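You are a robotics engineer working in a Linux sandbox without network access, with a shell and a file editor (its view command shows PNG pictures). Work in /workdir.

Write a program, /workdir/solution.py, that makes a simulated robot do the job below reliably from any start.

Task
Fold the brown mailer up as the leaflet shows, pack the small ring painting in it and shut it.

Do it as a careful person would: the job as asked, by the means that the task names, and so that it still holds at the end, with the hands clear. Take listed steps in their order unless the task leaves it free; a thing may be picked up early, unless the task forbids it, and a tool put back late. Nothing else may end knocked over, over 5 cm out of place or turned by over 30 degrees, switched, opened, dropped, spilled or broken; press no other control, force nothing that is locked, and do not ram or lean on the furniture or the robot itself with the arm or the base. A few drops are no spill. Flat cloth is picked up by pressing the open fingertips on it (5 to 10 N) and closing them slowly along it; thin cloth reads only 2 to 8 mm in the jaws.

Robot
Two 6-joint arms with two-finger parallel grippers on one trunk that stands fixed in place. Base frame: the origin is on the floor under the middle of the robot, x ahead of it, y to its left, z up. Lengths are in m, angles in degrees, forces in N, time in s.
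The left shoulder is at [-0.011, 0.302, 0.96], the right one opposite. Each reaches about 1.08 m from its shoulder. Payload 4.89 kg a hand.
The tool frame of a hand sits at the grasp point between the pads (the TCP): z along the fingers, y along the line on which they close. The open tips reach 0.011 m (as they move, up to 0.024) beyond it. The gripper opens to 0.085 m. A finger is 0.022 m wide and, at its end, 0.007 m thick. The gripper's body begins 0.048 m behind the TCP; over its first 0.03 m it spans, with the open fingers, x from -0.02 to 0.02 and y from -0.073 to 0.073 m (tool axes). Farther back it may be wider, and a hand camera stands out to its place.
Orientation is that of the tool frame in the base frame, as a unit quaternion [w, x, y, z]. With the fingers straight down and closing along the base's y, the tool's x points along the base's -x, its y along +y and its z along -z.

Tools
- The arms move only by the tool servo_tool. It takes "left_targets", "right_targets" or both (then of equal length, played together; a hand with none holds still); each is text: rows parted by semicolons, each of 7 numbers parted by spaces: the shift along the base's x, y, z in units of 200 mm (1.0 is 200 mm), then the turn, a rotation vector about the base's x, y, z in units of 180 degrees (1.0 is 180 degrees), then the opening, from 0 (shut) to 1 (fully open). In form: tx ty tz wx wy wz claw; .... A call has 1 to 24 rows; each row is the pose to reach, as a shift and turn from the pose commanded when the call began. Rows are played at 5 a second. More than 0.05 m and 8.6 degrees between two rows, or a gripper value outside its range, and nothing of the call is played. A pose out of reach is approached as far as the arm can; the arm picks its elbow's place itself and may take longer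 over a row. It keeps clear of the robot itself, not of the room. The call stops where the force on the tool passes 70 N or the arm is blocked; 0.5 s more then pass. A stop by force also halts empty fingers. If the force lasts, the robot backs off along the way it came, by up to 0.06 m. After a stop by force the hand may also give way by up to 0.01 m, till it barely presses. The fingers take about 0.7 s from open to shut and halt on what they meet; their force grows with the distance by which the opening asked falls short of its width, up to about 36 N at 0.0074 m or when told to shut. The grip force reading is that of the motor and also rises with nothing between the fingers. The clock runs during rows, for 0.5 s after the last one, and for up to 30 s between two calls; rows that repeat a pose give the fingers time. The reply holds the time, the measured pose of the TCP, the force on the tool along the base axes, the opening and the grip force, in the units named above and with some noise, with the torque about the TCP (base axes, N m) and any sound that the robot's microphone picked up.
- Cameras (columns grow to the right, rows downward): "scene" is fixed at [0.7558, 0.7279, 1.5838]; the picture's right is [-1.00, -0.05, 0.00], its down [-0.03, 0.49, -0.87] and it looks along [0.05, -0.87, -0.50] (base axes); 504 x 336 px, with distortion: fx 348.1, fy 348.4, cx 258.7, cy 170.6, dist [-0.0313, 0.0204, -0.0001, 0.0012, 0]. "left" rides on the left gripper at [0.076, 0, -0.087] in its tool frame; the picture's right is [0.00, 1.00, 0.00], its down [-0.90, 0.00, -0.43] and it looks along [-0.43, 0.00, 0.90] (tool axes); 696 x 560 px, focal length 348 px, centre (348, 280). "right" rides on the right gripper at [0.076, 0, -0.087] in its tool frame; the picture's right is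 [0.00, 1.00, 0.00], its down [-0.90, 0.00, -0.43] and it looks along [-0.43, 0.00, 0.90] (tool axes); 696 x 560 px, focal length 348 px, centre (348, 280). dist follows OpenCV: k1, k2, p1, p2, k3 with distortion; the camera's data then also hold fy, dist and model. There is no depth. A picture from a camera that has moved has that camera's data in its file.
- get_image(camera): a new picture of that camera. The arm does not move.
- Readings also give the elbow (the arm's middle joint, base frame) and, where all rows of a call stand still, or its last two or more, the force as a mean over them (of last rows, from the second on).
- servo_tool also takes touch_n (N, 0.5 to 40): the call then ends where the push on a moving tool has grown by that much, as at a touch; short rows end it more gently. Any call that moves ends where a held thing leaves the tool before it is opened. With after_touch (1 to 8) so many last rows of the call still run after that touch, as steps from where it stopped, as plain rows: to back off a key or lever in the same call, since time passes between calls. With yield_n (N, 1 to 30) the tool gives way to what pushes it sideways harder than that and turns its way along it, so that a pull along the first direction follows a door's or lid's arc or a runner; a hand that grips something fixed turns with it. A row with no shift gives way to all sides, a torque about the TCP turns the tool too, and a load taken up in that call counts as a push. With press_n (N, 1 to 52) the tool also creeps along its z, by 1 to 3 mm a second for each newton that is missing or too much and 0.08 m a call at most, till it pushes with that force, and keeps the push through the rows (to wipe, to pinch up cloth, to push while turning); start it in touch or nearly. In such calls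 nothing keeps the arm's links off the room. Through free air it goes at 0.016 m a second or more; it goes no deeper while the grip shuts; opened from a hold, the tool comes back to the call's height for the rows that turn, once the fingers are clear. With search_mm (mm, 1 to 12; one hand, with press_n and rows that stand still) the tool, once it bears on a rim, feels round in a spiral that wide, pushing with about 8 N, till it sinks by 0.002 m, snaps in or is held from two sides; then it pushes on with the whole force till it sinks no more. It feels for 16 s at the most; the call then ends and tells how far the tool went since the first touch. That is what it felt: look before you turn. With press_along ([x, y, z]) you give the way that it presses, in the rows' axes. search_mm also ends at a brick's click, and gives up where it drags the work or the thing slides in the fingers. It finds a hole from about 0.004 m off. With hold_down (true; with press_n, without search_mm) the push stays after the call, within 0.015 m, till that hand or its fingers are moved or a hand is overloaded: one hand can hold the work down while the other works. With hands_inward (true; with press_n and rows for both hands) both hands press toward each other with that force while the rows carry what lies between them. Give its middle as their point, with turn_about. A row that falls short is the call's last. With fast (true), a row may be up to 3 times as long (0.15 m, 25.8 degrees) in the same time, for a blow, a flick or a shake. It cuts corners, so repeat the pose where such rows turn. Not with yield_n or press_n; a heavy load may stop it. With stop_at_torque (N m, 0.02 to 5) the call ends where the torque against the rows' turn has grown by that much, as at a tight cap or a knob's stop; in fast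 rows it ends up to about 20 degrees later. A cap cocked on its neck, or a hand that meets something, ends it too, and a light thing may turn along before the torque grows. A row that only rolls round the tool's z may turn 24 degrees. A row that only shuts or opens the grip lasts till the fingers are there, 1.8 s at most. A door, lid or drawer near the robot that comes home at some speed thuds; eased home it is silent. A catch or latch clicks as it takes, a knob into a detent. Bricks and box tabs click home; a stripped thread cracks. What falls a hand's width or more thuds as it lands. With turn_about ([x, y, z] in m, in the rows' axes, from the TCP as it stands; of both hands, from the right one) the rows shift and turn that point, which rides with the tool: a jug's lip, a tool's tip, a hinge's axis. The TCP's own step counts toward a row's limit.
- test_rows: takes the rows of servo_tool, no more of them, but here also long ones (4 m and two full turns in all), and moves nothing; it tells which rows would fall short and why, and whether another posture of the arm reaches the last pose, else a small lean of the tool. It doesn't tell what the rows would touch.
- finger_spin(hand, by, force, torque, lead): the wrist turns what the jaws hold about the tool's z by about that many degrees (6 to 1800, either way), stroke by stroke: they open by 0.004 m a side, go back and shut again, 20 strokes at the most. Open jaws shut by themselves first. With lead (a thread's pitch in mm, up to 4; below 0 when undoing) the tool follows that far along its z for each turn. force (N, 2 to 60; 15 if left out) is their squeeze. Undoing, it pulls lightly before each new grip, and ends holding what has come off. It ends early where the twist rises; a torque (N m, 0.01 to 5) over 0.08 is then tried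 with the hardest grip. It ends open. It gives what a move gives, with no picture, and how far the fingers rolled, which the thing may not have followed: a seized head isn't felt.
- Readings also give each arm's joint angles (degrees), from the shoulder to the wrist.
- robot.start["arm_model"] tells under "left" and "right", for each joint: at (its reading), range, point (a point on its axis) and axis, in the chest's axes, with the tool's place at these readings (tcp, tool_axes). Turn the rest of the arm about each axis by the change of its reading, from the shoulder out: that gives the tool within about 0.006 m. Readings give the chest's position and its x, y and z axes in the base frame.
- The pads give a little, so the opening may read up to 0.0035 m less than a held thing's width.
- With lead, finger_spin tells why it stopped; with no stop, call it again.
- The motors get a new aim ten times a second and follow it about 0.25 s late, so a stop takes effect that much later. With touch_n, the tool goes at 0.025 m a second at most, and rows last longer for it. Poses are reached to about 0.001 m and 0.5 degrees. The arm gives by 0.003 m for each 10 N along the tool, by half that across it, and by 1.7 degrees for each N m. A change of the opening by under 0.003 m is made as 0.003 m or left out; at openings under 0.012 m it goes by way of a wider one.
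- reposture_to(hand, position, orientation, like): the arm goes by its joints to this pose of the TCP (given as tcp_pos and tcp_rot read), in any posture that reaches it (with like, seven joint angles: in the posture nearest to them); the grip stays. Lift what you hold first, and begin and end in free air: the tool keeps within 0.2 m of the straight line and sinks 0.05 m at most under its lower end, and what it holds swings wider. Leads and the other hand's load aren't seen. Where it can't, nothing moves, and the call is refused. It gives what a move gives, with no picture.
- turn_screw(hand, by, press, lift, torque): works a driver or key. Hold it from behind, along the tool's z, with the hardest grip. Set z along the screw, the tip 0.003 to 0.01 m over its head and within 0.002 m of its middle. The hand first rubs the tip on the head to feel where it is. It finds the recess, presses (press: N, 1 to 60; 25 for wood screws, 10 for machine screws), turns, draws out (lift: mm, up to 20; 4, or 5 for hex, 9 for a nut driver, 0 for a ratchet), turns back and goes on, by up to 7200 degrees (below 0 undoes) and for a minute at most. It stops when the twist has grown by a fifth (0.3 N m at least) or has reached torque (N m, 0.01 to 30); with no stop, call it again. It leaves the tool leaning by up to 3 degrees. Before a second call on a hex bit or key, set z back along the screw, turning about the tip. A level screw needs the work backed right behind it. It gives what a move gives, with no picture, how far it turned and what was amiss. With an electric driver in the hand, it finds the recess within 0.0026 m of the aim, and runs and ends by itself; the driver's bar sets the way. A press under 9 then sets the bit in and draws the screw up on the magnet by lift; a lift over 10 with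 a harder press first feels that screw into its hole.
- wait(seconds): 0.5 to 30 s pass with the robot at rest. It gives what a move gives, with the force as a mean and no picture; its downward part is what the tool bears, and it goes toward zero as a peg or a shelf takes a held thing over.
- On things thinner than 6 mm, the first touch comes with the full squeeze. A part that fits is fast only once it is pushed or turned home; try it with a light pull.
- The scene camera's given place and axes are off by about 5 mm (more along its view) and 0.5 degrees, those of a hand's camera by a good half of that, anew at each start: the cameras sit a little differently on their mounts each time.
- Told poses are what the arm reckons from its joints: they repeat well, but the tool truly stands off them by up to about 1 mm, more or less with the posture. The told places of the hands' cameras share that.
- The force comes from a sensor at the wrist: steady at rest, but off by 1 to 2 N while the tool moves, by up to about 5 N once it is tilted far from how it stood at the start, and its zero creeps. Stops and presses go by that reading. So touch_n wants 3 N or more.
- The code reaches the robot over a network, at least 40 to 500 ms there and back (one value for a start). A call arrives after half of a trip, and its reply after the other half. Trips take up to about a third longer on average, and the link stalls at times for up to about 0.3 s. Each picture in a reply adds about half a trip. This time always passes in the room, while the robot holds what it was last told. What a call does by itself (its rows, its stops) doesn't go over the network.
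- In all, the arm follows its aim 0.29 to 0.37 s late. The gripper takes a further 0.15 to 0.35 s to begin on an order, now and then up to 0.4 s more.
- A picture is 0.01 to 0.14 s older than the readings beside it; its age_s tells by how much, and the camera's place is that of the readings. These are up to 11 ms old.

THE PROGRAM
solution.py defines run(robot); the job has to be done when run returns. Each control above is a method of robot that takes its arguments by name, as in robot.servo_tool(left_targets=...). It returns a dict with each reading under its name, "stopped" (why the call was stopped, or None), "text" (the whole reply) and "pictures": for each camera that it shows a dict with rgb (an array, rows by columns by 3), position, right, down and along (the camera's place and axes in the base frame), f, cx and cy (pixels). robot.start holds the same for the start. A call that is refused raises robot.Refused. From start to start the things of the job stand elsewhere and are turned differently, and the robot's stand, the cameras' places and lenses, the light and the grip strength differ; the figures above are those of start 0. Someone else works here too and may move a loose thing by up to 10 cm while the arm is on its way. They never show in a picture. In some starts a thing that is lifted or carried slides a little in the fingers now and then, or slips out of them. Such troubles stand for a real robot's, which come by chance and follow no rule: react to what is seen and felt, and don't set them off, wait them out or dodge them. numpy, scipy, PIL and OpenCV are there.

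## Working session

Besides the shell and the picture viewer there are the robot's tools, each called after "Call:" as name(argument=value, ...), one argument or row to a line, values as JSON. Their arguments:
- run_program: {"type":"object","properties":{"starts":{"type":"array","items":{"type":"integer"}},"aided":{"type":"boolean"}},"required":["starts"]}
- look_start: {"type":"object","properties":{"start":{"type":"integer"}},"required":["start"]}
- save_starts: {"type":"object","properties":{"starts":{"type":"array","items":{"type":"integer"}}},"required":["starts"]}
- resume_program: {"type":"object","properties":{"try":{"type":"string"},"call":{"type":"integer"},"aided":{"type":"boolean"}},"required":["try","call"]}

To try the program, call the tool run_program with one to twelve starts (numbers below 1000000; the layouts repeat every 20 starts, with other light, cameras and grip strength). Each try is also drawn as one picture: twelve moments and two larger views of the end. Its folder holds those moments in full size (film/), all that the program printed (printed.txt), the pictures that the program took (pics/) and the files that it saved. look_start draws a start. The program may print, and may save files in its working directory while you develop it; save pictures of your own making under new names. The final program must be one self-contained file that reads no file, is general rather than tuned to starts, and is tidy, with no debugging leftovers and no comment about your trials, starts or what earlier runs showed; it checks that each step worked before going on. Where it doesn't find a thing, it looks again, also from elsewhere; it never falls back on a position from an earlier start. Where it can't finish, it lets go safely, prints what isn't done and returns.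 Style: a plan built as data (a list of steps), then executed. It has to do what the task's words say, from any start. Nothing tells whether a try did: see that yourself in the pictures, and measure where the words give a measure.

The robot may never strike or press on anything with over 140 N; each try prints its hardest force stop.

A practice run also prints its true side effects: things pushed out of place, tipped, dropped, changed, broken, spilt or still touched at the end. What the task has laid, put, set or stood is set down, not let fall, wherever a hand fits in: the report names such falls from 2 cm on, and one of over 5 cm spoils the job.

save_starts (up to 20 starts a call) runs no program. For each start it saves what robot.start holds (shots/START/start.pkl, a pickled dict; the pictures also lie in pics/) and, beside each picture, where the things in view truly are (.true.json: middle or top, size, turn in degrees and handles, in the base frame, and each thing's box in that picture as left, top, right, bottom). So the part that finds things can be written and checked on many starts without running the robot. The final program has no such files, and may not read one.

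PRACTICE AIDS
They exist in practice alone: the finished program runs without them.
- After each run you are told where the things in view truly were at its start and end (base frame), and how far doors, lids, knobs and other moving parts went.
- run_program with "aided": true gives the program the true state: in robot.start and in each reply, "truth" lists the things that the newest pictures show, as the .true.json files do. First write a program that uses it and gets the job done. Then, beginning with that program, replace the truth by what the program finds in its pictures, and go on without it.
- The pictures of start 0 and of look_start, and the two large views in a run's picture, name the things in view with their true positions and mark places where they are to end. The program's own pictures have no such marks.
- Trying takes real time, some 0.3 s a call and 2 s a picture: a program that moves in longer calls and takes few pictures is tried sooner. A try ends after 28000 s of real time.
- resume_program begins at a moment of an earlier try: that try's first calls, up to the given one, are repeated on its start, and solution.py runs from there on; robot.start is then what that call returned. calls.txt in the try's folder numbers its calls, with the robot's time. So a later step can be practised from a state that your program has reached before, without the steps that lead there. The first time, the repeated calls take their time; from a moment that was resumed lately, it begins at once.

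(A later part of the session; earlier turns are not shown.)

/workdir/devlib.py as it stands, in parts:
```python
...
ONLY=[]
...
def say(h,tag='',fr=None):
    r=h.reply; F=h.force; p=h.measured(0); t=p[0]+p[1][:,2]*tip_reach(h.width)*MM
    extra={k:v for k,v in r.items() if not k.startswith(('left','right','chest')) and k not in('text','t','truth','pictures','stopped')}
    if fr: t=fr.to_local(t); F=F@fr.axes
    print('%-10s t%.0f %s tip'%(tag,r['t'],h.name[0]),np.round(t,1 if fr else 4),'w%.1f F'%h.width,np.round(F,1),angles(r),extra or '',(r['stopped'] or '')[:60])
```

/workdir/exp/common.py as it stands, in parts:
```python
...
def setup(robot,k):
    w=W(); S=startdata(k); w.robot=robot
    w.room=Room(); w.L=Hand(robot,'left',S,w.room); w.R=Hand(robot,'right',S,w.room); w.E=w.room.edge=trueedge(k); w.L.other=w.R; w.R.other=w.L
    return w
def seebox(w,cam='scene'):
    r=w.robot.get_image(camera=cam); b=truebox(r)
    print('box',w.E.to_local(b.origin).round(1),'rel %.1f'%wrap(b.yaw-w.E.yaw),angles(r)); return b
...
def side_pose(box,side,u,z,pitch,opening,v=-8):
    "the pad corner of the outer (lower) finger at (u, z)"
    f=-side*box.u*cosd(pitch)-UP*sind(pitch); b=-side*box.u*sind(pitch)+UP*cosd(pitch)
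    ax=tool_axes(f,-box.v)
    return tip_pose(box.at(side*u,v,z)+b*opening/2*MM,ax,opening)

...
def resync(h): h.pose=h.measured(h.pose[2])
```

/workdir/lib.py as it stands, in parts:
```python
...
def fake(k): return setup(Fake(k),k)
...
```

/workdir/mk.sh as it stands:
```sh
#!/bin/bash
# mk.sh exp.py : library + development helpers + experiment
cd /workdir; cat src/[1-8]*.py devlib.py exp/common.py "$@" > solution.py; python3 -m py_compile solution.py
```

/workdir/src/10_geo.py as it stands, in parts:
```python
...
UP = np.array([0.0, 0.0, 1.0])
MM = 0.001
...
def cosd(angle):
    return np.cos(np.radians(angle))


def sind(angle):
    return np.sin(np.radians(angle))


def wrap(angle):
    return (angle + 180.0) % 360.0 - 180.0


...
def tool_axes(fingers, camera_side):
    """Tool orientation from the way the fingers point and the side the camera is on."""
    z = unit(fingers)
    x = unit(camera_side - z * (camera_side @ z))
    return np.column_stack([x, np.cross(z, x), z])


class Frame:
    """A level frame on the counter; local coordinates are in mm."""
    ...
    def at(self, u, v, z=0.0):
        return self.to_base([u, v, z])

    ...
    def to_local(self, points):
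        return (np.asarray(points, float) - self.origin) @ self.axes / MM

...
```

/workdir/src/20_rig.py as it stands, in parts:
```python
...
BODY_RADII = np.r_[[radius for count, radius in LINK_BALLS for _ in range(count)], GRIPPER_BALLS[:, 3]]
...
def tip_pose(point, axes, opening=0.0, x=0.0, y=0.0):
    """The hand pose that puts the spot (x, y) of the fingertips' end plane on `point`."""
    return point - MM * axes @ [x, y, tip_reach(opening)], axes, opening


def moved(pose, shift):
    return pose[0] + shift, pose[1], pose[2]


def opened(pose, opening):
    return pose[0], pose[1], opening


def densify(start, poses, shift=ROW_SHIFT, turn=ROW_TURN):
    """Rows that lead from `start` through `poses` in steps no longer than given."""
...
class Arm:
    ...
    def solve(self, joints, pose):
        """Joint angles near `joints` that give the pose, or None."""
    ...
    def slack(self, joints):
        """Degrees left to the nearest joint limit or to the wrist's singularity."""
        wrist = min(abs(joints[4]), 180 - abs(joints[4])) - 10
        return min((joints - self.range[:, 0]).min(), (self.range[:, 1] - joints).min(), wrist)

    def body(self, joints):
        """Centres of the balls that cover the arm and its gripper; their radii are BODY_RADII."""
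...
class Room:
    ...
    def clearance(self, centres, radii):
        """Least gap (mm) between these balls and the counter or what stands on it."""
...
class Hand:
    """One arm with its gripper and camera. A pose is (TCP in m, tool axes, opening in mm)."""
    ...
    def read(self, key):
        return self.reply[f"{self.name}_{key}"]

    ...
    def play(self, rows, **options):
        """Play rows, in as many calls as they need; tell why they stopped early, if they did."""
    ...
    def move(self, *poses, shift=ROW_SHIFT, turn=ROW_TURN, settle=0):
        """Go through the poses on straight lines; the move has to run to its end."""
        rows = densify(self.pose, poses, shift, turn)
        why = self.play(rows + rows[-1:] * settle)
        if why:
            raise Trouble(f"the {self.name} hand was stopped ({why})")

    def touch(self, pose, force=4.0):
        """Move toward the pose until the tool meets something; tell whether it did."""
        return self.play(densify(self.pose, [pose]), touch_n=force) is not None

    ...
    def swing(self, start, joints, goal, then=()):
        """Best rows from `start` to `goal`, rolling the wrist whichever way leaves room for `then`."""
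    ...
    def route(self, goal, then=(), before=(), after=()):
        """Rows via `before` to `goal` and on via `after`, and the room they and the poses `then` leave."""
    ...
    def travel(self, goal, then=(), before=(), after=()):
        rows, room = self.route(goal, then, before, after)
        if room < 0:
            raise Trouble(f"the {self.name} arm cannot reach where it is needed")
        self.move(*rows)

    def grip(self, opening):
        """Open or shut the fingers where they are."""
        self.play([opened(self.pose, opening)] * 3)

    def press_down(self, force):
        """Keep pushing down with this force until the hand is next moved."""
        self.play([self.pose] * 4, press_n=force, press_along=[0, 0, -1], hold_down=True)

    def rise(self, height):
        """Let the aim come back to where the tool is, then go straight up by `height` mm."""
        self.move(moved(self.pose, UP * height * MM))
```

Call:
resume_program(
  try="040_start2",
  call=109,
  aided=true,
)

```text
start 2: the program ran to its end; ended at 230 s after 11 calls; force stops 0; side effects: art box left back ear is still touched; art box left dust is still touched; picture: runs/041_start2/film.png
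truly, at the start (base frame, m): brown mailer middle [0.745, -0.301, 0.913], turned -132.0 degrees; small ring painting middle [0.99, -0.064, 0.967], turned -8.0 degrees; brown mailer inside top [0.748, -0.304, 0.914], turned -132.0 degrees; brown mailer right front ear middle [0.602, -0.329, 0.913], turned to -0.0 degrees (shut 90.0, open 0.0); brown mailer right inner wall middle [0.625, -0.434, 0.913], turned to 0.0 degrees (shut 90.0, open 0.0); brown mailer right wall top middle [0.645, -0.412, 0.913], turned to -0.0 degrees (shut 90.0, open 0.0); brown mailer right outer wall middle [0.665, -0.39, 0.913], turned to -0.0 degrees (shut 90.0, open 0.0)
truly, at the end (base frame, m): brown mailer middle [0.687, -0.222, 0.913], turned 136.0 degrees; brown mailer inside top [0.684, -0.225, 0.914], turned 136.0 degrees; brown mailer left front ear middle [0.781, -0.263, 0.938], turned to 76.8 degrees (shut 90.0, open 0.0); brown mailer left back ear middle [0.721, -0.306, 0.939], turned to 105.7 degrees (shut 90.0, open 0.0); brown mailer right wall top middle [0.622, -0.16, 0.966], turned to 89.0 degrees (shut 90.0, open 0.0); brown mailer left outer wall middle [0.774, -0.305, 0.913], turned to 0.7 degrees (shut 90.0, open 0.0); brown mailer right lid wing middle [0.566, -0.202, 1.027], turned to 0.3 degrees (shut 90.0, open 0.0); brown mailer right inner wall middle [0.625, -0.163, 0.94], turned to 90.2 degrees (shut 90.0, open 0.0); brown mailer right outer wall middle [0.619, -0.158, 0.939], turned to 89.4 degrees (shut 90.0, open 0.0); brown mailer right front ear middle [0.646, -0.135, 0.938], turned to 89.5 degrees (shut 90.0, open 0.0); brown mailer left lid wing middle [0.712, -0.342, 1.027], turned to 0.0 degrees (shut 90.0, open 0.0); brown mailer right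 back ear middle [0.597, -0.186, 0.939], turned to 89.5 degrees (shut 90.0, open 0.0); brown mailer left wall top middle [0.795, -0.326, 0.913], turned to 0.5 degrees (shut 90.0, open 0.0); brown mailer front wall middle [0.73, -0.177, 0.939], turned to 88.6 degrees (shut 90.0, open 0.0); brown mailer back wall middle [0.644, -0.268, 0.939], turned to 87.3 degrees (shut 90.0, open 0.0); brown mailer lid middle [0.639, -0.272, 1.025], turned to -2.0 degrees (shut 90.0, open 0.0)
truly, parts that move: brown mailer right front ear turns from 90 (shut) to 0 (open) degrees: -0 at the start, -0 to 89.8 on the way, 89.5 at the end; brown mailer right inner wall turns from 90 (shut) to 0 (open) degrees: 0 at the start, 0 to 108.9 on the way, 90.2 at the end; brown mailer right wall top turns from 90 (shut) to 0 (open) degrees: -0 at the start, -0 to 98.9 on the way, 89 at the end; brown mailer right outer wall turns from 90 (shut) to 0 (open) degrees: -0 at the start, -0 to 90.3 on the way, 89.4 at the end; brown mailer left front ear turns from 90 (shut) to 0 (open) degrees: 101.1 at the start, 76.8 to 101.1 on the way, 76.8 at the end; brown mailer left back ear turns from 90 (shut) to 0 (open) degrees: 108.6 at the start, 105.7 to 108.6 on the way, 105.7 at the end; brown mailer left outer wall turns from 90 (shut) to 0 (open) degrees: 1 at the start, 0.7 to 1 on the way, 0.7 at the end; brown mailer front wall turns from 90 (shut) to 0 (open) degrees: 89.6 at the start, 88.6 to 89.6 on the way, 88.6 at the end
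box [ 0.5 95.8  0. ] rel -88.5 back 86, front 89, R front ear 90, R inner 102, R outer 90, R top 77 ([0.689, -0.221, 0.912], 136.0, 0)
press      t220 l tip [86.5 -7.5 59.1] w0.0 F [-0.3  0.1  1.3] back 86, front 89, R front ear 90, R inner 101, R outer 90, R top 78 ([0.689, -0.221, 0.913], 136.0, 0)  

press      t221 l tip [86.7 -7.7 57.5] w0.0 F [-0.4  0.   1.8] back 86, front 89, R front ear 90, R inner 100, R outer 90, R top 79 ([0.689, -0.221, 0.912], 136.0, 0)  

press      t223 l tip [86.6 -7.7 57.1] w0.0 F [-0.3  0.5  4.6] back 86, front 89, R front ear 90, R inner 99, R outer 90, R top 81 ([0.689, -0.221, 0.912], 136.0, 0) {'heard': 'click, click'} 

left joints allow a turn about the tool's z of: [70.0, -270.0]
chest position: [-0.0001, 0.0, 0.9598]
chest axes: [[1.0, 0.0, 0.0001], [0.0, 1.0, -0.0001], [-0.0001, 0.0001, 1.0]]
heard: click, click
press      t224 l tip [86.5 -7.7 57. ] w0.0 F [0.2 0.2 7.8] back 86, front 89, R front ear 90, R inner 99, R outer 90, R top 81 ([0.689, -0.221, 0.912], 136.0, 0)  

press      t225 l tip [86.4 -7.7 57.1] w0.0 F [-0.1  0.6 11.9] back 86, front 89, R front ear 90, R inner 99, R outer 90, R top 81 ([0.689, -0.221, 0.912], 136.0, 0)  

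press      t227 l tip [85.9 -7.7 56.6] w0.0 F [-0.2  0.4 14.7] back 86, front 89, R front ear 90, R inner 95, R outer 90, R top 84 ([0.689, -0.221, 0.912], 136.0, 0)  

press      t228 l tip [85.5 -7.8 56. ] w0.0 F [-0.8  0.3 17.3] back 86, front 89, R front ear 90, R inner 92, R outer 90, R top 89 ([0.689, -0.221, 0.912], 136.0, 0)  

box [ 2.9 95.4  0. ] rel -88.4 back 87, front 89, R front ear 90, R inner 90, R outer 89, R top 89 ([0.687, -0.222, 0.913], 136.0, 0)
```

```bash
cd /workdir; tail -2 runs/041_start2/calls.txt; cat >> exp/common.py <<'EOF'
def wall_pinch_pose(box,z,opening,cam=-1,u=0):
    return tip_pose(box.at(u,-62.5,z),tool_axes(-UP,cam*box.u),0)[:2]+(opening,)
def close_side(w,box,side):
    L=w.L; S=lambda *a,**k: side_pose(box,side,*a,**k)
    L.play([S(95,z,90,o) for o,z in ((37,15),(30,11),(24,9),(19,9),(14,9.5),(9,10)) for _ in (0,1)]+[S(95,10,90,5)]*3); say(L,'closed',box)
    L.grip(30); say(L,'opened',box); L.move(S(105,70,90,30)); L.move(S(87,66,90,0),settle=3)
    L.touch(S(87,50,90,0),5); say(L,'touch',box); L.play([L.pose]*6,press_n=22); say(L,'press',box)
    L.rise(40)
def roll_only(w,box,side):
    L=w.L; S=lambda *a,**k: side_pose(box,side,*a,**k)
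    def arc(a,r=40,pitch=None):
        pitch=-8+8*min(a,60)/60; n=np.array([sind(a),-cosd(a)]); b=np.array([-sind(pitch),cosd(pitch)])
        c=np.array([93.2,1.5])+r*np.array([cosd(a),sind(a)])+n*(1.5+7*abs(n@b))
        return S(c[0],c[1],pitch,0)
    P=[arc(a) for a in np.linspace(0,90,10)]
    roll=[S(95,38,0,o) for o in (15,30,45)]+[S(95,38,p,45) for p in np.linspace(0,90,13)[1:]]
    L.travel(S(255,25,0,0),then=P+roll,after=[S(225,-15,0,0),S(215,-30,-5,0),S(135,-25,-8,0)]); say(L,'under',box)
    L.move(*P); say(L,'outer',box)
    L.move(*roll); say(L,'vertical',box)
    L.move(S(95,17,90,45),shift=0.008); say(L,'down',box)
EOF
cat > exp/e31.py <<'EOF'
def run(robot):
    w=setup(robot,2); E=w.E; L=w.L; R=w.R
    box=seebox(w,'left'); L.pose=opened(L.pose,0); R.pose=opened(R.pose,74)
    R.move(opened(moved(R.pose,UP*8*MM),80)); resync(R); R.rise(60); say(R,'up',box)
    L.rise(60); L.move(moved(L.pose,-E.v*0.25))
    box=seebox(w,'right')
    turns=[Frame(box.origin+t*(E.at(0,91)-box.origin),box.yaw+t*(-360+wrap(E.yaw+90-box.yaw)%360)) for t in np.linspace(0,1,25)]
    P=[wall_pinch_pose(b,23,0) for b in turns]
    R.travel(wall_pinch_pose(box,110,30),after=[wall_pinch_pose(box,22,30)],then=P); R.grip(0); say(R,'pinched',box)
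    R.move(*P); box=turns[-1]; say(R,'turned',box); R.grip(30); R.rise(90); seebox(w,'right')
EOF
./mk.sh exp/e31.py
```

```text
119 229.1 s servo_tool
120 229.3 s get_image
```

Call:
resume_program(
  try="041_start2",
  call=120,
  aided=true,
)

```text
start 2: the program ran to its end; ended at 251 s after 13 calls; force stops 0; side effects: none; picture: runs/042_start2/film.png
truly, at the start (base frame, m): brown mailer middle [0.745, -0.301, 0.913], turned -132.0 degrees; small ring painting middle [0.99, -0.064, 0.967], turned -8.0 degrees; brown mailer inside top [0.748, -0.304, 0.914], turned -132.0 degrees; brown mailer right front ear middle [0.602, -0.329, 0.913], turned to -0.0 degrees (shut 90.0, open 0.0); brown mailer right inner wall middle [0.625, -0.434, 0.913], turned to 0.0 degrees (shut 90.0, open 0.0); brown mailer right wall top middle [0.645, -0.412, 0.913], turned to -0.0 degrees (shut 90.0, open 0.0); brown mailer right outer wall middle [0.665, -0.39, 0.913], turned to -0.0 degrees (shut 90.0, open 0.0)
truly, at the end (base frame, m): brown mailer middle [0.686, -0.219, 0.912], turned -46.0 degrees; small ring painting middle [0.99, -0.064, 0.967], turned -8.0 degrees; brown mailer inside top [0.689, -0.216, 0.914], turned -46.0 degrees; brown mailer front wall middle [0.642, -0.262, 0.939], turned to 90.0 degrees (shut 90.0, open 0.0); brown mailer lid middle [0.734, -0.172, 1.025], turned to -1.1 degrees (shut 90.0, open 0.0); brown mailer right wall top middle [0.749, -0.283, 0.966], turned to 89.0 degrees (shut 90.0, open 0.0); brown mailer right front ear middle [0.724, -0.307, 0.938], turned to 89.5 degrees (shut 90.0, open 0.0); brown mailer tuck flap middle [0.737, -0.168, 1.108], turned to 0.0 degrees (shut 90.0, open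 0.0); brown mailer left front ear middle [0.593, -0.175, 0.938], turned to 76.6 degrees (shut 90.0, open 0.0); brown mailer right inner wall middle [0.746, -0.28, 0.94], turned to 90.2 degrees (shut 90.0, open 0.0); brown mailer right outer wall middle [0.751, -0.286, 0.939], turned to 89.5 degrees (shut 90.0, open 0.0); brown mailer left lid wing middle [0.663, -0.099, 1.027], turned to 0.0 degrees (shut 90.0, open 0.0); brown mailer right lid wing middle [0.805, -0.244, 1.027], turned to 0.3 degrees (shut 90.0, open 0.0); brown mailer back wall middle [0.73, -0.175, 0.939], turned to 87.8 degrees (shut 90.0, open 0.0); brown mailer right back ear middle [0.774, -0.258, 0.939], turned to 89.5 degrees (shut 90.0, open 0.0); brown mailer left back ear middle [0.644, -0.125, 0.939], turned to 77.6 degrees (shut 90.0, open 0.0)
truly, parts that move: brown mailer right front ear turns from 90 (shut) to 0 (open) degrees: -0 at the start, -0 to 89.8 on the way, 89.5 at the end; brown mailer right inner wall turns from 90 (shut) to 0 (open) degrees: 0 at the start, 0 to 101.7 on the way, 90.2 at the end; brown mailer right wall top turns from 90 (shut) to 0 (open) degrees: -0 at the start, -0 to 89 on the way, 89 at the end; brown mailer right outer wall turns from 90 (shut) to 0 (open) degrees: -0 at the start, -0 to 90.3 on the way, 89.5 at the end; brown mailer left back ear turns from 90 (shut) to 0 (open) degrees: 107.8 at the start, 77.6 to 108 on the way, 77.6 at the end; brown mailer left front ear turns from 90 (shut) to 0 (open) degrees: 76.8 at the start, 76.6 to 76.8 on the way, 76.6 at the end; brown mailer left outer wall turns from 90 (shut) to 0 (open) degrees: 0.8 at the start, 0.6 to 0.8 on the way, 0.6 at the end; brown mailer right lid wing turns from 90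 (shut) to 0 (open) degrees: 0.3 at the start, 0.3 to 0.3 on the way, 0.3 at the end
box [ 2.9 95.4  0. ] rel -88.4 back 87, front 89, L back ear 106, L front ear 77, lid -2, R back ear 90, R front ear 90, R inner 90, R outer 89, R top 89 ([0.687, -0.222, 0.913], 136.0, 0)
up         t233 r tip [-74.   -3.1 118.7] w79.9 F [-1.3  0.9 -0.6] back 87, front 89, L back ear 78, L front ear 77, R back ear 90, R front ear 90, R inner 90, R outer 89, R top 89 ([0.687, -0.224, 0.912], 135.0, 0)  
box [ 4.5 96.7  0. ] rel -89.6 back 87, front 89, L back ear 78, L front ear 77, R front ear 90, R inner 90, R outer 89, R top 89 ([0.687, -0.224, 0.912], 135.0, 0)
pinched    t241 r tip [ -0.2 -62.1  22. ] w3.0 F [-0.6  1.   0.1] back 88, front 90, L back ear 78, L front ear 77, R back ear 90, R front ear 90, R inner 90, R outer 90, R top 89 ([0.687, -0.224, 0.913], 135.0, 0)  
turned     t248 r tip [  0.4 -62.9  22.7] w3.0 F [ 0.6 -0.9 -0.3] back 88, front 90, L back ear 78, L front ear 77, R back ear 90, R front ear 90, R inner 90, R outer 90, R top 89 ([0.686, -0.219, 0.913], -46.0, 0)  
box [ 1.4 91.9  0. ] rel 89.7 back 88, front 90, L back ear 78, L front ear 77, R back ear 90, R front ear 90, R inner 90, R outer 90, R top 89 ([0.686, -0.219, 0.912], -46.0, 0)
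```

```bash
cd /workdir; tail -1 runs/042_start2/calls.txt; cat > exp/e32.py <<'EOF'
def run(robot):
    ONLY.append("left"); w=setup(robot,2); E=w.E; L=w.L; R=w.R; side=-1
    box=seebox(w,'right'); L.pose=opened(L.pose,0); R.pose=opened(R.pose,30)
    ax=tool_axes(-UP*cosd(8)-box.u*sind(8),box.u); P=lambda z: tip_pose(box.at(52,0,z),ax,0)
    R.rise(130); R.travel(P(260),after=[P(9)]); R.touch(P(-3),5); R.press_down(20); say(R,'hold',box)
    roll_only(w,box,side); close_side(w,box,side)
    R.rise(15); resync(R); R.rise(100); seebox(w,'left')
EOF
./mk.sh exp/e32.py
```

```text
133 251.3 s get_image
```

Call:
resume_program(
  try="042_start2",
  call=133,
  aided=true,
)

```text
start 2: the program crashed; ended at 264 s after 6 calls; force stops 0; side effects: art box is still touched; picture: runs/043_start2/film.png
truly, at the start (base frame, m): brown mailer middle [0.745, -0.301, 0.913], turned -132.0 degrees; small ring painting middle [0.99, -0.064, 0.967], turned -8.0 degrees; brown mailer inside top [0.748, -0.304, 0.914], turned -132.0 degrees; brown mailer right front ear middle [0.602, -0.329, 0.913], turned to -0.0 degrees (shut 90.0, open 0.0); brown mailer right inner wall middle [0.625, -0.434, 0.913], turned to 0.0 degrees (shut 90.0, open 0.0); brown mailer right wall top middle [0.645, -0.412, 0.913], turned to -0.0 degrees (shut 90.0, open 0.0); brown mailer right outer wall middle [0.665, -0.39, 0.913], turned to -0.0 degrees (shut 90.0, open 0.0)
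truly, at the end (base frame, m): brown mailer middle [0.686, -0.219, 0.912], turned -46.0 degrees; small ring painting middle [0.99, -0.064, 0.967], turned -8.0 degrees; brown mailer inside top [0.689, -0.216, 0.914], turned -46.0 degrees; brown mailer right inner wall middle [0.746, -0.28, 0.94], turned to 90.2 degrees (shut 90.0, open 0.0); brown mailer right outer wall middle [0.751, -0.286, 0.939], turned to 89.5 degrees (shut 90.0, open 0.0); brown mailer right wall top middle [0.749, -0.283, 0.966], turned to 89.0 degrees (shut 90.0, open 0.0); brown mailer right front ear middle [0.724, -0.307, 0.938], turned to 89.5 degrees (shut 90.0, open 0.0); brown mailer front wall middle [0.642, -0.262, 0.939], turned to 90.0 degrees (shut 90.0, open 0.0); brown mailer back wall middle [0.73, -0.175, 0.939], turned to 87.8 degrees (shut 90.0, open 0.0); brown mailer right lid wing middle [0.805, -0.244, 1.027], turned to 0.3 degrees (shut 90.0, open 0.0); brown mailer lid middle [0.734, -0.172, 1.025], turned to -1.1 degrees (shut 90.0, open 0.0); brown mailer left back ear middle [0.644, -0.125, 0.939], turned to 77.6 degrees (shut 90.0, open 0.0); brown mailer left front ear middle [0.593, -0.175, 0.938], turned to 76.6 degrees (shut 90.0, open 0.0); brown mailer left outer wall middle [0.602, -0.133, 0.913], turned to 0.6 degrees (shut 90.0, open 0.0); brown mailer left lid wing middle [0.663, -0.099, 1.027], turned to 0.0 degrees (shut 90.0, open 0.0); brown mailer tuck flap middle [0.737, -0.168, 1.108], turned to 0.0 degrees (shut 90.0, open 0.0)
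truly, parts that move: brown mailer right front ear turns from 90 (shut) to 0 (open) degrees: -0 at the start, -0 to 89.5 on the way, 89.5 at the end; brown mailer right inner wall turns from 90 (shut) to 0 (open) degrees: 0 at the start, 0 to 90.2 on the way, 90.2 at the end; brown mailer right wall top turns from 90 (shut) to 0 (open) degrees: -0 at the start, -0 to 89 on the way, 89 at the end; brown mailer right outer wall turns from 90 (shut) to 0 (open) degrees: -0 at the start, -0 to 89.5 on the way, 89.5 at the end; brown mailer left front ear turns from 90 (shut) to 0 (open) degrees: 76.8 at the start, 76.6 to 76.8 on the way, 76.6 at the end; brown mailer left back ear turns from 90 (shut) to 0 (open) degrees: 105.7 at the start, 77.6 to 105.7 on the way, 77.6 at the end; brown mailer left outer wall turns from 90 (shut) to 0 (open) degrees: 0.7 at the start, 0.6 to 0.7 on the way, 0.6 at the end; brown mailer right lid wing turns from 90 (shut) to 0 (open) degrees: 0.3 at the start, 0.3 to 0.3 on the way, 0.3 at the end
box [ 1.4 91.9  0. ] rel 89.7 back 88, front 90, L back ear 78, L front ear 77 ([0.686, -0.219, 0.912], -46.0, 0)
hold       t264 r tip [52.  -0.   3.6] w0.0 F [-1.6 -3.2 15.2] back 88, front 90, L back ear 78, L front ear 77 ([0.686, -0.219, 0.912], -46.0, 0)  
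Traceback (most recent call last):
  File "solution.py", line 554, in run
    roll_only(w,box,side); close_side(w,box,side)
    ~~~~~~~~~^^^^^^^^^^^^
  File "solution.py", line 545, in roll_only
    L.travel(S(255,25,0,0),then=P+roll,after=[S(225,-15,0,0),S(215,-30,-5,0),S(135,-25,-8,0)]); say(L,'under',box)
    ~~~~~~~~^^^^^^^^^^^^^^^^^^^^^^^^^^^^^^^^^^^^^^^^^^^^^^^^^^^^^^^^^^^^^^^^^^^^^^^^^^^^^^^^^^
  File "solution.py", line 311, in travel
    raise Trouble(f"the {self.name} arm cannot reach where it is needed")
<run_path>.Trouble: the left arm cannot reach where it is needed
```

```bash
cd /workdir; cat lib.py; cat > exp/t3.py <<'EOF'
from lib import *
exec(open('/workdir/exp/common.py').read())
for k in (2,9):
    r=fake(k); w=setup(r,k); E=w.E; L=w.L
    print('ranges',L.arm.range.T, 'start',L.joints, 'right',w.R.arm.range.T,w.R.joints)
    for side,rel in ((1,-90),(-1,90)):
        box=Frame(E.at(0 if k==2 else 450,91),E.yaw+rel)
        seq=[side_pose(box,side,95,100,p,45) for p in np.linspace(90,0,10)]+[side_pose(box,side,135,-25,-8,0),side_pose(box,side,225,-25,-5,0)]
        rows,trail,room=L.swing(L.pose,L.joints,seq[0])
        j=trail[-1]; print(k,side,room)
        for i,p in enumerate(seq):
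            for q in densify(seq[max(i-1,0)],[p]): j=L.arm.solve(j,q)
            if i in (0,5,9,10,11): print('   ',j.round(0))
EOF
./py exp/t3.py
```

```text
import glob
for _f in sorted(glob.glob('/workdir/src/[1-8]*.py'))+['/workdir/devlib.py','/workdir/exp/common.py']: exec(compile(open(_f).read(),_f,'exec'))
class Fake:
    "kinematics only"
    class Refused(Exception): pass
    def __init__(s,k):
        s.start=startdata(k); s.t=0; s.state=dict(s.start); s.calls=0
        s.arms={n:Arm(s.start['arm_model'][n],np.array(s.start['chest position'])) for n in ('left','right')}
        s.j={n:np.array(s.start[n+'_joint angles'])[s.arms[n].used] for n in s.arms}
    def servo_tool(s,**kw):
        r={k:v for k,v in s.state.items() if k.startswith(('left_','right_','chest'))}; r['stopped']=None; s.calls+=1
        for n,a in s.arms.items():
            if n+'_targets' not in kw: continue
            p0,R0,_,_=a.forward(s.j[n]); rows=[[float(x) for x in t.split()] for t in kw[n+'_targets'].split(';')]
            assert len(rows)<=24
            if 'touch_n' in kw: rows[-1]=[x*0.5 for x in rows[-1][:6]]+rows[-1][6:]; r['stopped']='touch'
            for x in rows:
                j=a.solve(s.j[n],(p0+0.2*np.array(x[:3]),from_rotvec(np.pi*np.array(x[3:6]))@R0))
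                if j is None: r[n+' hand out of reach']='fake'; break
                s.j[n]=j
            s.t+=0.2*len(rows)+0.9
            p,R,_,_=a.forward(s.j[n]); q=Rotation.from_matrix(R).as_quat()
            r[n+'_tcp_pos']=p; r[n+'_tcp_rot']=q[[3,0,1,2]]; r[n+'_gripper_width']=max(rows[-1][6]*0.085,0.003); r[n+'_joint angles']=np.insert(s.j[n],2,0)
        r['t']=s.t; s.state=r; return r
    def wait(s,seconds): s.t+=seconds; return dict(s.state,stopped=None)
def fake(k): return setup(Fake(k),k)
def explain(h,poses,joints=None,every=1):
    j=h.joints if joints is None else joints; other=h.other.arm.body(h.other.joints)
    for i,p in enumerate(poses):
        j=h.arm.solve(j,p)
        if j is None: print('  no IK at',i); return
        b=h.arm.body(j); g=distance.cdist(b,other)/MM-BODY_RADII[:,None]-BODY_RADII
        if i%every==0: print(' ',i,h.room.edge.to_local(p[0]).round(0),j.round(0),'slack %.0f self %.0f %s room %.0f'%(h.arm.slack(j),g.min(),tuple(int(x) for x in np.unravel_index(g.argmin(),g.shape)),h.room.clearance(b[4:],BODY_RADII[4:])))
    return jTraceback (most recent call last):
  File "/workdir/exp/t3.py", line 4, in <module>
    r=fake(k); w=setup(r,k); E=w.E; L=w.L
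                 ~~~~~^^^^^
  File "<string>", line 4, in setup
  File "/workdir/src/20_rig.py", line 126, in __init__
    self.reply, self.holding = robot.start, False
                               ^^^^^^^^^^^
AttributeError: 'W' object has no attribute 'start'
```

```bash
cd /workdir; sed -i 's/r=fake(k); w=setup(r,k);/w=fake(k);/' exp/t3.py; ./py exp/t3.py
```

```text
ranges [[-170.  -95.    2.  -66. -170. -175.]
 [ 170.  112.  164.  273.  170.  175.]] start [24.7  2.3 83.5 85.9 90.  24.8] right [[-170.  -95.    2.  -66. -170. -175.]
 [ 170.  112.  164.  273.  170.  175.]] [-16.4 -20.2  91.4  71.2  90.1 -16.4]
2 1 34.18785194507372
    [  36.   49.   36.   85.   90. -100.]
    [ 32.  28.  95. 172.  80. -99.]
    [ 30.  45. 101. 236.  75. -90.]
    [ 29.  67.  99. 263.  74. -88.]
    [ 25.  63. 116. 274.  70. -88.]
2 -1 34.20126342775645
    [37. 49. 36. 85. 90. 81.]
    [ 34.  28.  95. 172.  81.  82.]
    [ 32.  45. 101. 236.  76.  90.]
    [ 31.  67.  99. 263.  75.  92.]
    [ 27.  63. 116. 274.  72.  92.]
ranges [[-170.  -95.    2.  -66. -170. -175.]
 [ 170.  112.  164.  273.  170.  175.]] start [ 3.5 -4.4 79.3 74.9 90.   3.4] right [[-170.  -95.    2.  -66. -170. -175.]
 [ 170.  112.  164.  273.  170.  175.]] [24.   1.7 82.8 84.6 90.  24. ]
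9 1 -9.718776488456463
    [ 29.  27.  72.  99.  90. -62.]
    [ 40.  20. 106. 169. 119. -62.]
    [ 46.  43. 106. 239. 135. -90.]
    [ 49.  66.  98. 267. 138. -99.]
    [ 58.  64. 106. 269. 148. -98.]
9 -1 -14.848551199009655
    [ 30.  29.  69.  98.  90. 120.]
    [ 41.  21. 104. 167. 120. 119.]
    [ 47.  44. 104. 238. 136.  90.]
    [ 50.  67.  96. 265. 139.  81.]
    [ 59.  64. 103. 267. 149.  82.]
```

```bash
cd /workdir; sed -i 's/L.travel(S(255,25,0,0),then=P+roll,after=\[S(225,-15,0,0),S(215,-30,-5,0),S(135,-25,-8,0)\])/L.travel(S(225,25,0,0),then=P+roll,after=[S(220,-12,0,0),S(200,-20,-2,0),S(170,-27,-5,0),S(135,-25,-8,0)])/' exp/common.py; tail -1 runs/043_start2/calls.txt; cat > exp/e32.py <<'EOF'
def run(robot):
    ONLY.append("left"); w=setup(robot,2); E=w.E; L=w.L; R=w.R; side=-1
    box=seebox(w,'right'); L.pose=opened(L.pose,0); R.pose=opened(R.pose,0)
    roll_only(w,box,side); close_side(w,box,side)
    R.rise(15); resync(R); R.rise(100); seebox(w,'left')
EOF
./mk.sh exp/e32.py
```

```text
139 264.0 s servo_tool
```

Call:
resume_program(
  try="043_start2",
  call=139,
  aided=true,
)

```text
start 2: the program crashed; ended at 264 s after 1 calls; force stops 0; side effects: art box is still touched; picture: runs/044_start2/film.png
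truly, at the start (base frame, m): brown mailer middle [0.745, -0.301, 0.913], turned -132.0 degrees; small ring painting middle [0.99, -0.064, 0.967], turned -8.0 degrees; brown mailer inside top [0.748, -0.304, 0.914], turned -132.0 degrees; brown mailer right front ear middle [0.602, -0.329, 0.913], turned to -0.0 degrees (shut 90.0, open 0.0); brown mailer right inner wall middle [0.625, -0.434, 0.913], turned to 0.0 degrees (shut 90.0, open 0.0); brown mailer right wall top middle [0.645, -0.412, 0.913], turned to -0.0 degrees (shut 90.0, open 0.0); brown mailer right outer wall middle [0.665, -0.39, 0.913], turned to -0.0 degrees (shut 90.0, open 0.0)
truly, at the end (base frame, m): brown mailer middle [0.686, -0.219, 0.912], turned -46.0 degrees; small ring painting middle [0.99, -0.064, 0.967], turned -8.0 degrees; brown mailer right outer wall middle [0.751, -0.286, 0.939], turned to 89.5 degrees (shut 90.0, open 0.0); brown mailer right wall top middle [0.749, -0.283, 0.966], turned to 89.0 degrees (shut 90.0, open 0.0); brown mailer front wall middle [0.642, -0.262, 0.939], turned to 90.0 degrees (shut 90.0, open 0.0); brown mailer back wall middle [0.73, -0.175, 0.939], turned to 87.8 degrees (shut 90.0, open 0.0); brown mailer right lid wing middle [0.805, -0.244, 1.027], turned to 0.3 degrees (shut 90.0, open 0.0); brown mailer lid middle [0.734, -0.172, 1.025], turned to -1.1 degrees (shut 90.0, open 0.0); brown mailer left back ear middle [0.644, -0.125, 0.939], turned to 77.6 degrees (shut 90.0, open 0.0); brown mailer left front ear middle [0.593, -0.175, 0.938], turned to 76.6 degrees (shut 90.0, open 0.0); brown mailer left outer wall middle [0.602, -0.133, 0.913], turned to 0.6 degrees (shut 90.0, open 0.0); brown mailer tuck flap middle [0.737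, -0.168, 1.108], turned to 0.0 degrees (shut 90.0, open 0.0); brown mailer left wall top middle [0.581, -0.112, 0.913], turned to 0.5 degrees (shut 90.0, open 0.0); brown mailer left inner wall middle [0.56, -0.091, 0.914], turned to 0.1 degrees (shut 90.0, open 0.0); side cupboard drawer middle [0.6, -0.513, 0.753], slid to 0.0 (shut 0.0, open 0.4); wide side unit top drawer middle [1.012, -0.094, 0.751], slid to 0.0 (shut 0.0, open 0.4)
truly, parts that move: brown mailer right front ear turns from 90 (shut) to 0 (open) degrees: -0 at the start, -0 to 89.5 on the way, 89.5 at the end; brown mailer right inner wall turns from 90 (shut) to 0 (open) degrees: 0 at the start, 0 to 90.2 on the way, 90.2 at the end; brown mailer right wall top turns from 90 (shut) to 0 (open) degrees: -0 at the start, -0 to 89 on the way, 89 at the end; brown mailer right outer wall turns from 90 (shut) to 0 (open) degrees: -0 at the start, -0 to 89.5 on the way, 89.5 at the end; brown mailer front wall turns from 90 (shut) to 0 (open) degrees: 90 at the start, 90 to 90 on the way, 90 at the end; brown mailer lid turns from 90 (shut) to 0 (open) degrees: -1.1 at the start, -1.1 to -1.1 on the way, -1.1 at the end; brown mailer tuck flap turns from 90 (shut) to 0 (open) degrees: 0 at the start, 0 to 0 on the way, 0 at the end; brown mailer left front ear turns from 90 (shut) to 0 (open) degrees: 76.6 at the start, 76.6 to 76.6 on the way, 76.6 at the end
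box [ 1.4 91.9  0. ] rel 89.7 back 88, front 90, L back ear 78, L front ear 77 ([0.686, -0.219, 0.912], -46.0, 0)
Traceback (most recent call last):
  File "solution.py", line 552, in run
    roll_only(w,box,side); close_side(w,box,side)
    ~~~~~~~~~^^^^^^^^^^^^
  File "solution.py", line 545, in roll_only
    L.travel(S(225,25,0,0),then=P+roll,after=[S(220,-12,0,0),S(200,-20,-2,0),S(170,-27,-5,0),S(135,-25,-8,0)]); say(L,'under',box)
    ~~~~~~~~^^^^^^^^^^^^^^^^^^^^^^^^^^^^^^^^^^^^^^^^^^^^^^^^^^^^^^^^^^^^^^^^^^^^^^^^^^^^^^^^^^^^^^^^^^^^^^^^^^
  File "solution.py", line 311, in travel
    raise Trouble(f"the {self.name} arm cannot reach where it is needed")
<run_path>.Trouble: the left arm cannot reach where it is needed
```

```bash
cd /workdir; cat >> devlib.py <<'EOF'
def explain(h,poses,joints=None,every=1):
    j=h.joints if joints is None else joints; other=h.other.arm.body(h.other.joints)
    for i,p in enumerate(poses):
        j=h.arm.solve(j,p)
        if j is None: print('  no IK at',i); return
        b=h.arm.body(j); g=distance.cdist(b,other)/MM-BODY_RADII[:,None]-BODY_RADII
        if i%every==0: print(' ',i,h.room.edge.to_local(p[0]).round(0),j.round(0),'slack %.0f self %.0f %s room %.0f'%(h.arm.slack(j),g.min(),tuple(int(x) for x in np.unravel_index(g.argmin(),g.shape)),h.room.clearance(b[4:],BODY_RADII[4:])))
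    return j
_travel=Hand.travel
def _dev_travel(s,goal,then=(),before=(),after=()):
    rows,room=s.route(goal,then,before,after)
    if room<0:
        print('NO ROOM',s.name,room)
        if rows: explain(s,densify(s.pose,list(rows)+list(then)),every=3)
    _travel(s,goal,then,before,after)
Hand.travel=_dev_travel
EOF
./mk.sh exp/e32.py
```

```text
(no output)
```

Call:
resume_program(
  try="043_start2",
  call=139,
  aided=true,
)

```text
start 2: the program crashed; ended at 264 s after 1 calls; force stops 0; side effects: art box is still touched; picture: runs/045_start2/film.png
truly, at the start (base frame, m): brown mailer middle [0.745, -0.301, 0.913], turned -132.0 degrees; small ring painting middle [0.99, -0.064, 0.967], turned -8.0 degrees; brown mailer inside top [0.748, -0.304, 0.914], turned -132.0 degrees; brown mailer right front ear middle [0.602, -0.329, 0.913], turned to -0.0 degrees (shut 90.0, open 0.0); brown mailer right inner wall middle [0.625, -0.434, 0.913], turned to 0.0 degrees (shut 90.0, open 0.0); brown mailer right wall top middle [0.645, -0.412, 0.913], turned to -0.0 degrees (shut 90.0, open 0.0); brown mailer right outer wall middle [0.665, -0.39, 0.913], turned to -0.0 degrees (shut 90.0, open 0.0)
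truly, at the end (base frame, m): brown mailer middle [0.686, -0.219, 0.912], turned -46.0 degrees; small ring painting middle [0.99, -0.064, 0.967], turned -8.0 degrees; brown mailer right outer wall middle [0.751, -0.286, 0.939], turned to 89.5 degrees (shut 90.0, open 0.0); brown mailer right wall top middle [0.749, -0.283, 0.966], turned to 89.0 degrees (shut 90.0, open 0.0); brown mailer front wall middle [0.642, -0.262, 0.939], turned to 90.0 degrees (shut 90.0, open 0.0); brown mailer back wall middle [0.73, -0.175, 0.939], turned to 87.8 degrees (shut 90.0, open 0.0); brown mailer right lid wing middle [0.805, -0.244, 1.027], turned to 0.3 degrees (shut 90.0, open 0.0); brown mailer lid middle [0.734, -0.172, 1.025], turned to -1.1 degrees (shut 90.0, open 0.0); brown mailer left back ear middle [0.644, -0.125, 0.939], turned to 77.6 degrees (shut 90.0, open 0.0); brown mailer left front ear middle [0.593, -0.175, 0.938], turned to 76.6 degrees (shut 90.0, open 0.0); brown mailer left outer wall middle [0.602, -0.133, 0.913], turned to 0.6 degrees (shut 90.0, open 0.0); brown mailer tuck flap middle [0.737, -0.168, 1.108], turned to 0.0 degrees (shut 90.0, open 0.0); brown mailer left wall top middle [0.581, -0.112, 0.913], turned to 0.5 degrees (shut 90.0, open 0.0); brown mailer left inner wall middle [0.56, -0.091, 0.914], turned to 0.1 degrees (shut 90.0, open 0.0); side cupboard drawer middle [0.6, -0.513, 0.753], slid to 0.0 (shut 0.0, open 0.4); wide side unit top drawer middle [1.012, -0.094, 0.751], slid to 0.0 (shut 0.0, open 0.4)
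truly, parts that move: brown mailer right front ear turns from 90 (shut) to 0 (open) degrees: -0 at the start, -0 to -0 on the way, -0 at the end; brown mailer right inner wall turns from 90 (shut) to 0 (open) degrees: 0 at the start, 0 to 90.2 on the way, 90.2 at the end; brown mailer right wall top turns from 90 (shut) to 0 (open) degrees: -0 at the start, -0 to 89 on the way, 89 at the end; brown mailer right outer wall turns from 90 (shut) to 0 (open) degrees: -0 at the start, -0 to 89.5 on the way, 89.5 at the end; brown mailer front wall turns from 90 (shut) to 0 (open) degrees: 90 at the start, 90 to 90 on the way, 90 at the end; brown mailer back wall turns from 90 (shut) to 0 (open) degrees: 87.8 at the start, 87.8 to 87.8 on the way, 87.8 at the end; brown mailer right lid wing turns from 90 (shut) to 0 (open) degrees: 0.3 at the start, 0.3 to 0.3 on the way, 0.3 at the end; brown mailer lid turns from 90 (shut) to 0 (open) degrees: -1.1 at the start, -1.1 to -1.1 on the way, -1.1 at the end
f 264 (26, 20) room 276
  6 [  -1. -219.  132.] [ 29.   2. 112. 138.  83. -56.] slack 52 self 277 (22, 8) room 272
  9 [   0. -209.  115.] [ 28.   3. 120. 157.  80. -34.] slack 44 self 287 (22, 8) room 266
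  12 [   2. -199.   98.] [ 28.   7. 126. 177.  77. -12.] slack 38 self 292 (27, 7) room 257
  15 [   3. -190.   81.] [ 27.  15. 130. 199.  75.  10.] slack 34 self 297 (27, 7) room 241
  18 [   5. -180.   64.] [ 27.  25. 132. 221.  73.  34.] slack 32 self 300 (27, 20) room 229
  21 [   6. -170.   47.] [ 27.  37. 129. 241.  71.  58.] slack 32 self 305 (27, 20) room 217
  24 [   8. -161.   31.] [ 27.  48. 124. 258.  71.  82.] slack 15 self 303 (29, 5) room 201
  27 [   8. -132.  -21.] [ 28.  60. 114. 266.  72.  91.] slack 7 self 302 (9, 7) room 169
  30 [  9. -65. -10.] [ 31.  64.  99. 262.  75.  92.] slack 11 self 246 (27, 25) room 96
  33 [  9. -64.  13.] [ 31.  59. 103. 256.  75.  91.] slack 17 self 234 (27, 25) room 99
  36 [  9. -50.  34.] [ 31.  54. 104. 248.  75.  90.] slack 25 self 212 (27, 25) room 88
  39 [  9. -27.  41.] [ 32.  55. 100. 244.  76.  90.] slack 29 self 188 (27, 25) room 65
  42 [  9. -25.  60.] [ 32.  52. 100. 242.  76.  90.] slack 31 self 183 (27, 21) room 65
  45 [  9. -15.  67.] [ 33.  39. 103. 209.  78.  85.] slack 61 self 143 (27, 21) room 78
  48 [ 9. -3. 69.] [ 34.  33.  94. 171.  82.  82.] slack 70 self 102 (27, 21) room 89
  51 [ 9.  9. 67.] [ 35.  36.  75. 133.  86.  80.] slack 73 self 70 (27, 21) room 97
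  54 [ 9. 19. 60.] [37. 49. 45. 94. 90. 81.] slack 43 self 25 (22, 21) room 98
Traceback (most recent call last):
  File "solution.py", line 568, in run
    roll_only(w,box,side); close_side(w,box,side)
    ~~~~~~~~~^^^^^^^^^^^^
  File "solution.py", line 561, in roll_only
    L.travel(S(225,25,0,0),then=P+roll,after=[S(220,-12,0,0),S(200,-20,-2,0),S(170,-27,-5,0),S(135,-25,-8,0)]); say(L,'under',box)
    ~~~~~~~~^^^^^^^^^^^^^^^^^^^^^^^^^^^^^^^^^^^^^^^^^^^^^^^^^^^^^^^^^^^^^^^^^^^^^^^^^^^^^^^^^^^^^^^^^^^^^^^^^^
  File "solution.py", line 428, in _dev_travel
    _travel(s,goal,then,before,after)
    ~~~~~~~^^^^^^^^^^^^^^^^^^^^^^^^^^
  File "solution.py", line 311, in travel
    raise Trouble(f"the {self.name} arm cannot reach where it is needed")
<run_path>.Trouble: the left arm cannot reach where it is needed
```

```bash
cd /workdir; cat runs/045_start2/printed.txt | cut -c1-150 | head -40
```

```text
box [ 1.4 91.9  0. ] rel 89.7 back 88, front 90, L back ear 78, L front ear 77 ([0.686, -0.219, 0.912], -46.0, 0)
NO ROOM left -4.9622872361930135
  0 [  -4. -238.  165.] [ 31.   6.  94. 104.  89. -96.] slack 70 self 251 (26, 20) room 279
  3 [  -3. -228.  149.] [ 30.   3. 103. 120.  86. -76.] slack 61 self 264 (26, 20) room 276
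  6 [  -1. -219.  132.] [ 29.   2. 112. 138.  83. -56.] slack 52 self 277 (22, 8) room 272
  9 [   0. -209.  115.] [ 28.   3. 120. 157.  80. -34.] slack 44 self 287 (22, 8) room 266
  12 [   2. -199.   98.] [ 28.   7. 126. 177.  77. -12.] slack 38 self 292 (27, 7) room 257
  15 [   3. -190.   81.] [ 27.  15. 130. 199.  75.  10.] slack 34 self 297 (27, 7) room 241
  18 [   5. -180.   64.] [ 27.  25. 132. 221.  73.  34.] slack 32 self 300 (27, 20) room 229
  21 [   6. -170.   47.] [ 27.  37. 129. 241.  71.  58.] slack 32 self 305 (27, 20) room 217
  24 [   8. -161.   31.] [ 27.  48. 124. 258.  71.  82.] slack 15 self 303 (29, 5) room 201
  27 [   8. -132.  -21.] [ 28.  60. 114. 266.  72.  91.] slack 7 self 302 (9, 7) room 169
  30 [  9. -65. -10.] [ 31.  64.  99. 262.  75.  92.] slack 11 self 246 (27, 25) room 96
  33 [  9. -64.  13.] [ 31.  59. 103. 256.  75.  91.] slack 17 self 234 (27, 25) room 99
  36 [  9. -50.  34.] [ 31.  54. 104. 248.  75.  90.] slack 25 self 212 (27, 25) room 88
  39 [  9. -27.  41.] [ 32.  55. 100. 244.  76.  90.] slack 29 self 188 (27, 25) room 65
  42 [  9. -25.  60.] [ 32.  52. 100. 242.  76.  90.] slack 31 self 183 (27, 21) room 65
  45 [  9. -15.  67.] [ 33.  39. 103. 209.  78.  85.] slack 61 self 143 (27, 21) room 78
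  48 [ 9. -3. 69.] [ 34.  33.  94. 171.  82.  82.] slack 70 self 102 (27, 21) room 89
  51 [ 9.  9. 67.] [ 35.  36.  75. 133.  86.  80.] slack 73 self 70 (27, 21) room 97
  54 [ 9. 19. 60.] [37. 49. 45. 94. 90. 81.] slack 43 self 25 (22, 21) room 98
Traceback (most recent call last):
  File "solution.py", line 568, in run
    roll_only(w,box,side); close_side(w,box,side)
    ~~~~~~~~~^^^^^^^^^^^^
  File "solution.py", line 561, in roll_only
    L.travel(S(225,25,0,0),then=P+roll,after=[S(220,-12,0,0),S(200,-20,-2,0),S(170,-27,-5,0),S(135,-25,-8,0)]); say(L,'under',box)
    ~~~~~~~~^^^^^^^^^^^^^^^^^^^^^^^^^^^^^^^^^^^^^^^^^^^^^^^^^^^^^^^^^^^^^^^^^^^^^^^^^^^^^^^^^^^^^^^^^^^^^^^^^^
  File "solution.py", line 428, in _dev_travel
    _travel(s,goal,then,before,after)
    ~~~~~~~^^^^^^^^^^^^^^^^^^^^^^^^^^
  File "solution.py", line 311, in travel
    raise Trouble(f"the {self.name} arm cannot reach where it is needed")
<run_path>.Trouble: the left arm cannot reach where it is needed
```

```bash
cd /workdir; cat > exp/e32.py <<'EOF'
def run(robot):
    ONLY.append("left"); w=setup(robot,2); E=w.E; L=w.L; R=w.R; side=-1
    box=seebox(w,'right'); L.pose=opened(L.pose,0); R.pose=opened(R.pose,30)
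    ax=tool_axes(-UP*cosd(20)-box.u*sind(20),box.u); P=lambda z: tip_pose(box.at(38,0,z),ax,0)
    R.rise(130); R.travel(P(260),after=[P(12)]); R.touch(P(-3),5); R.press_down(20); say(R,'hold',box)
    roll_only(w,box,side); close_side(w,box,side)
    R.rise(15); resync(R); R.rise(100); seebox(w,'left')
EOF
./mk.sh exp/e32.py
```

```text
(no output)
```

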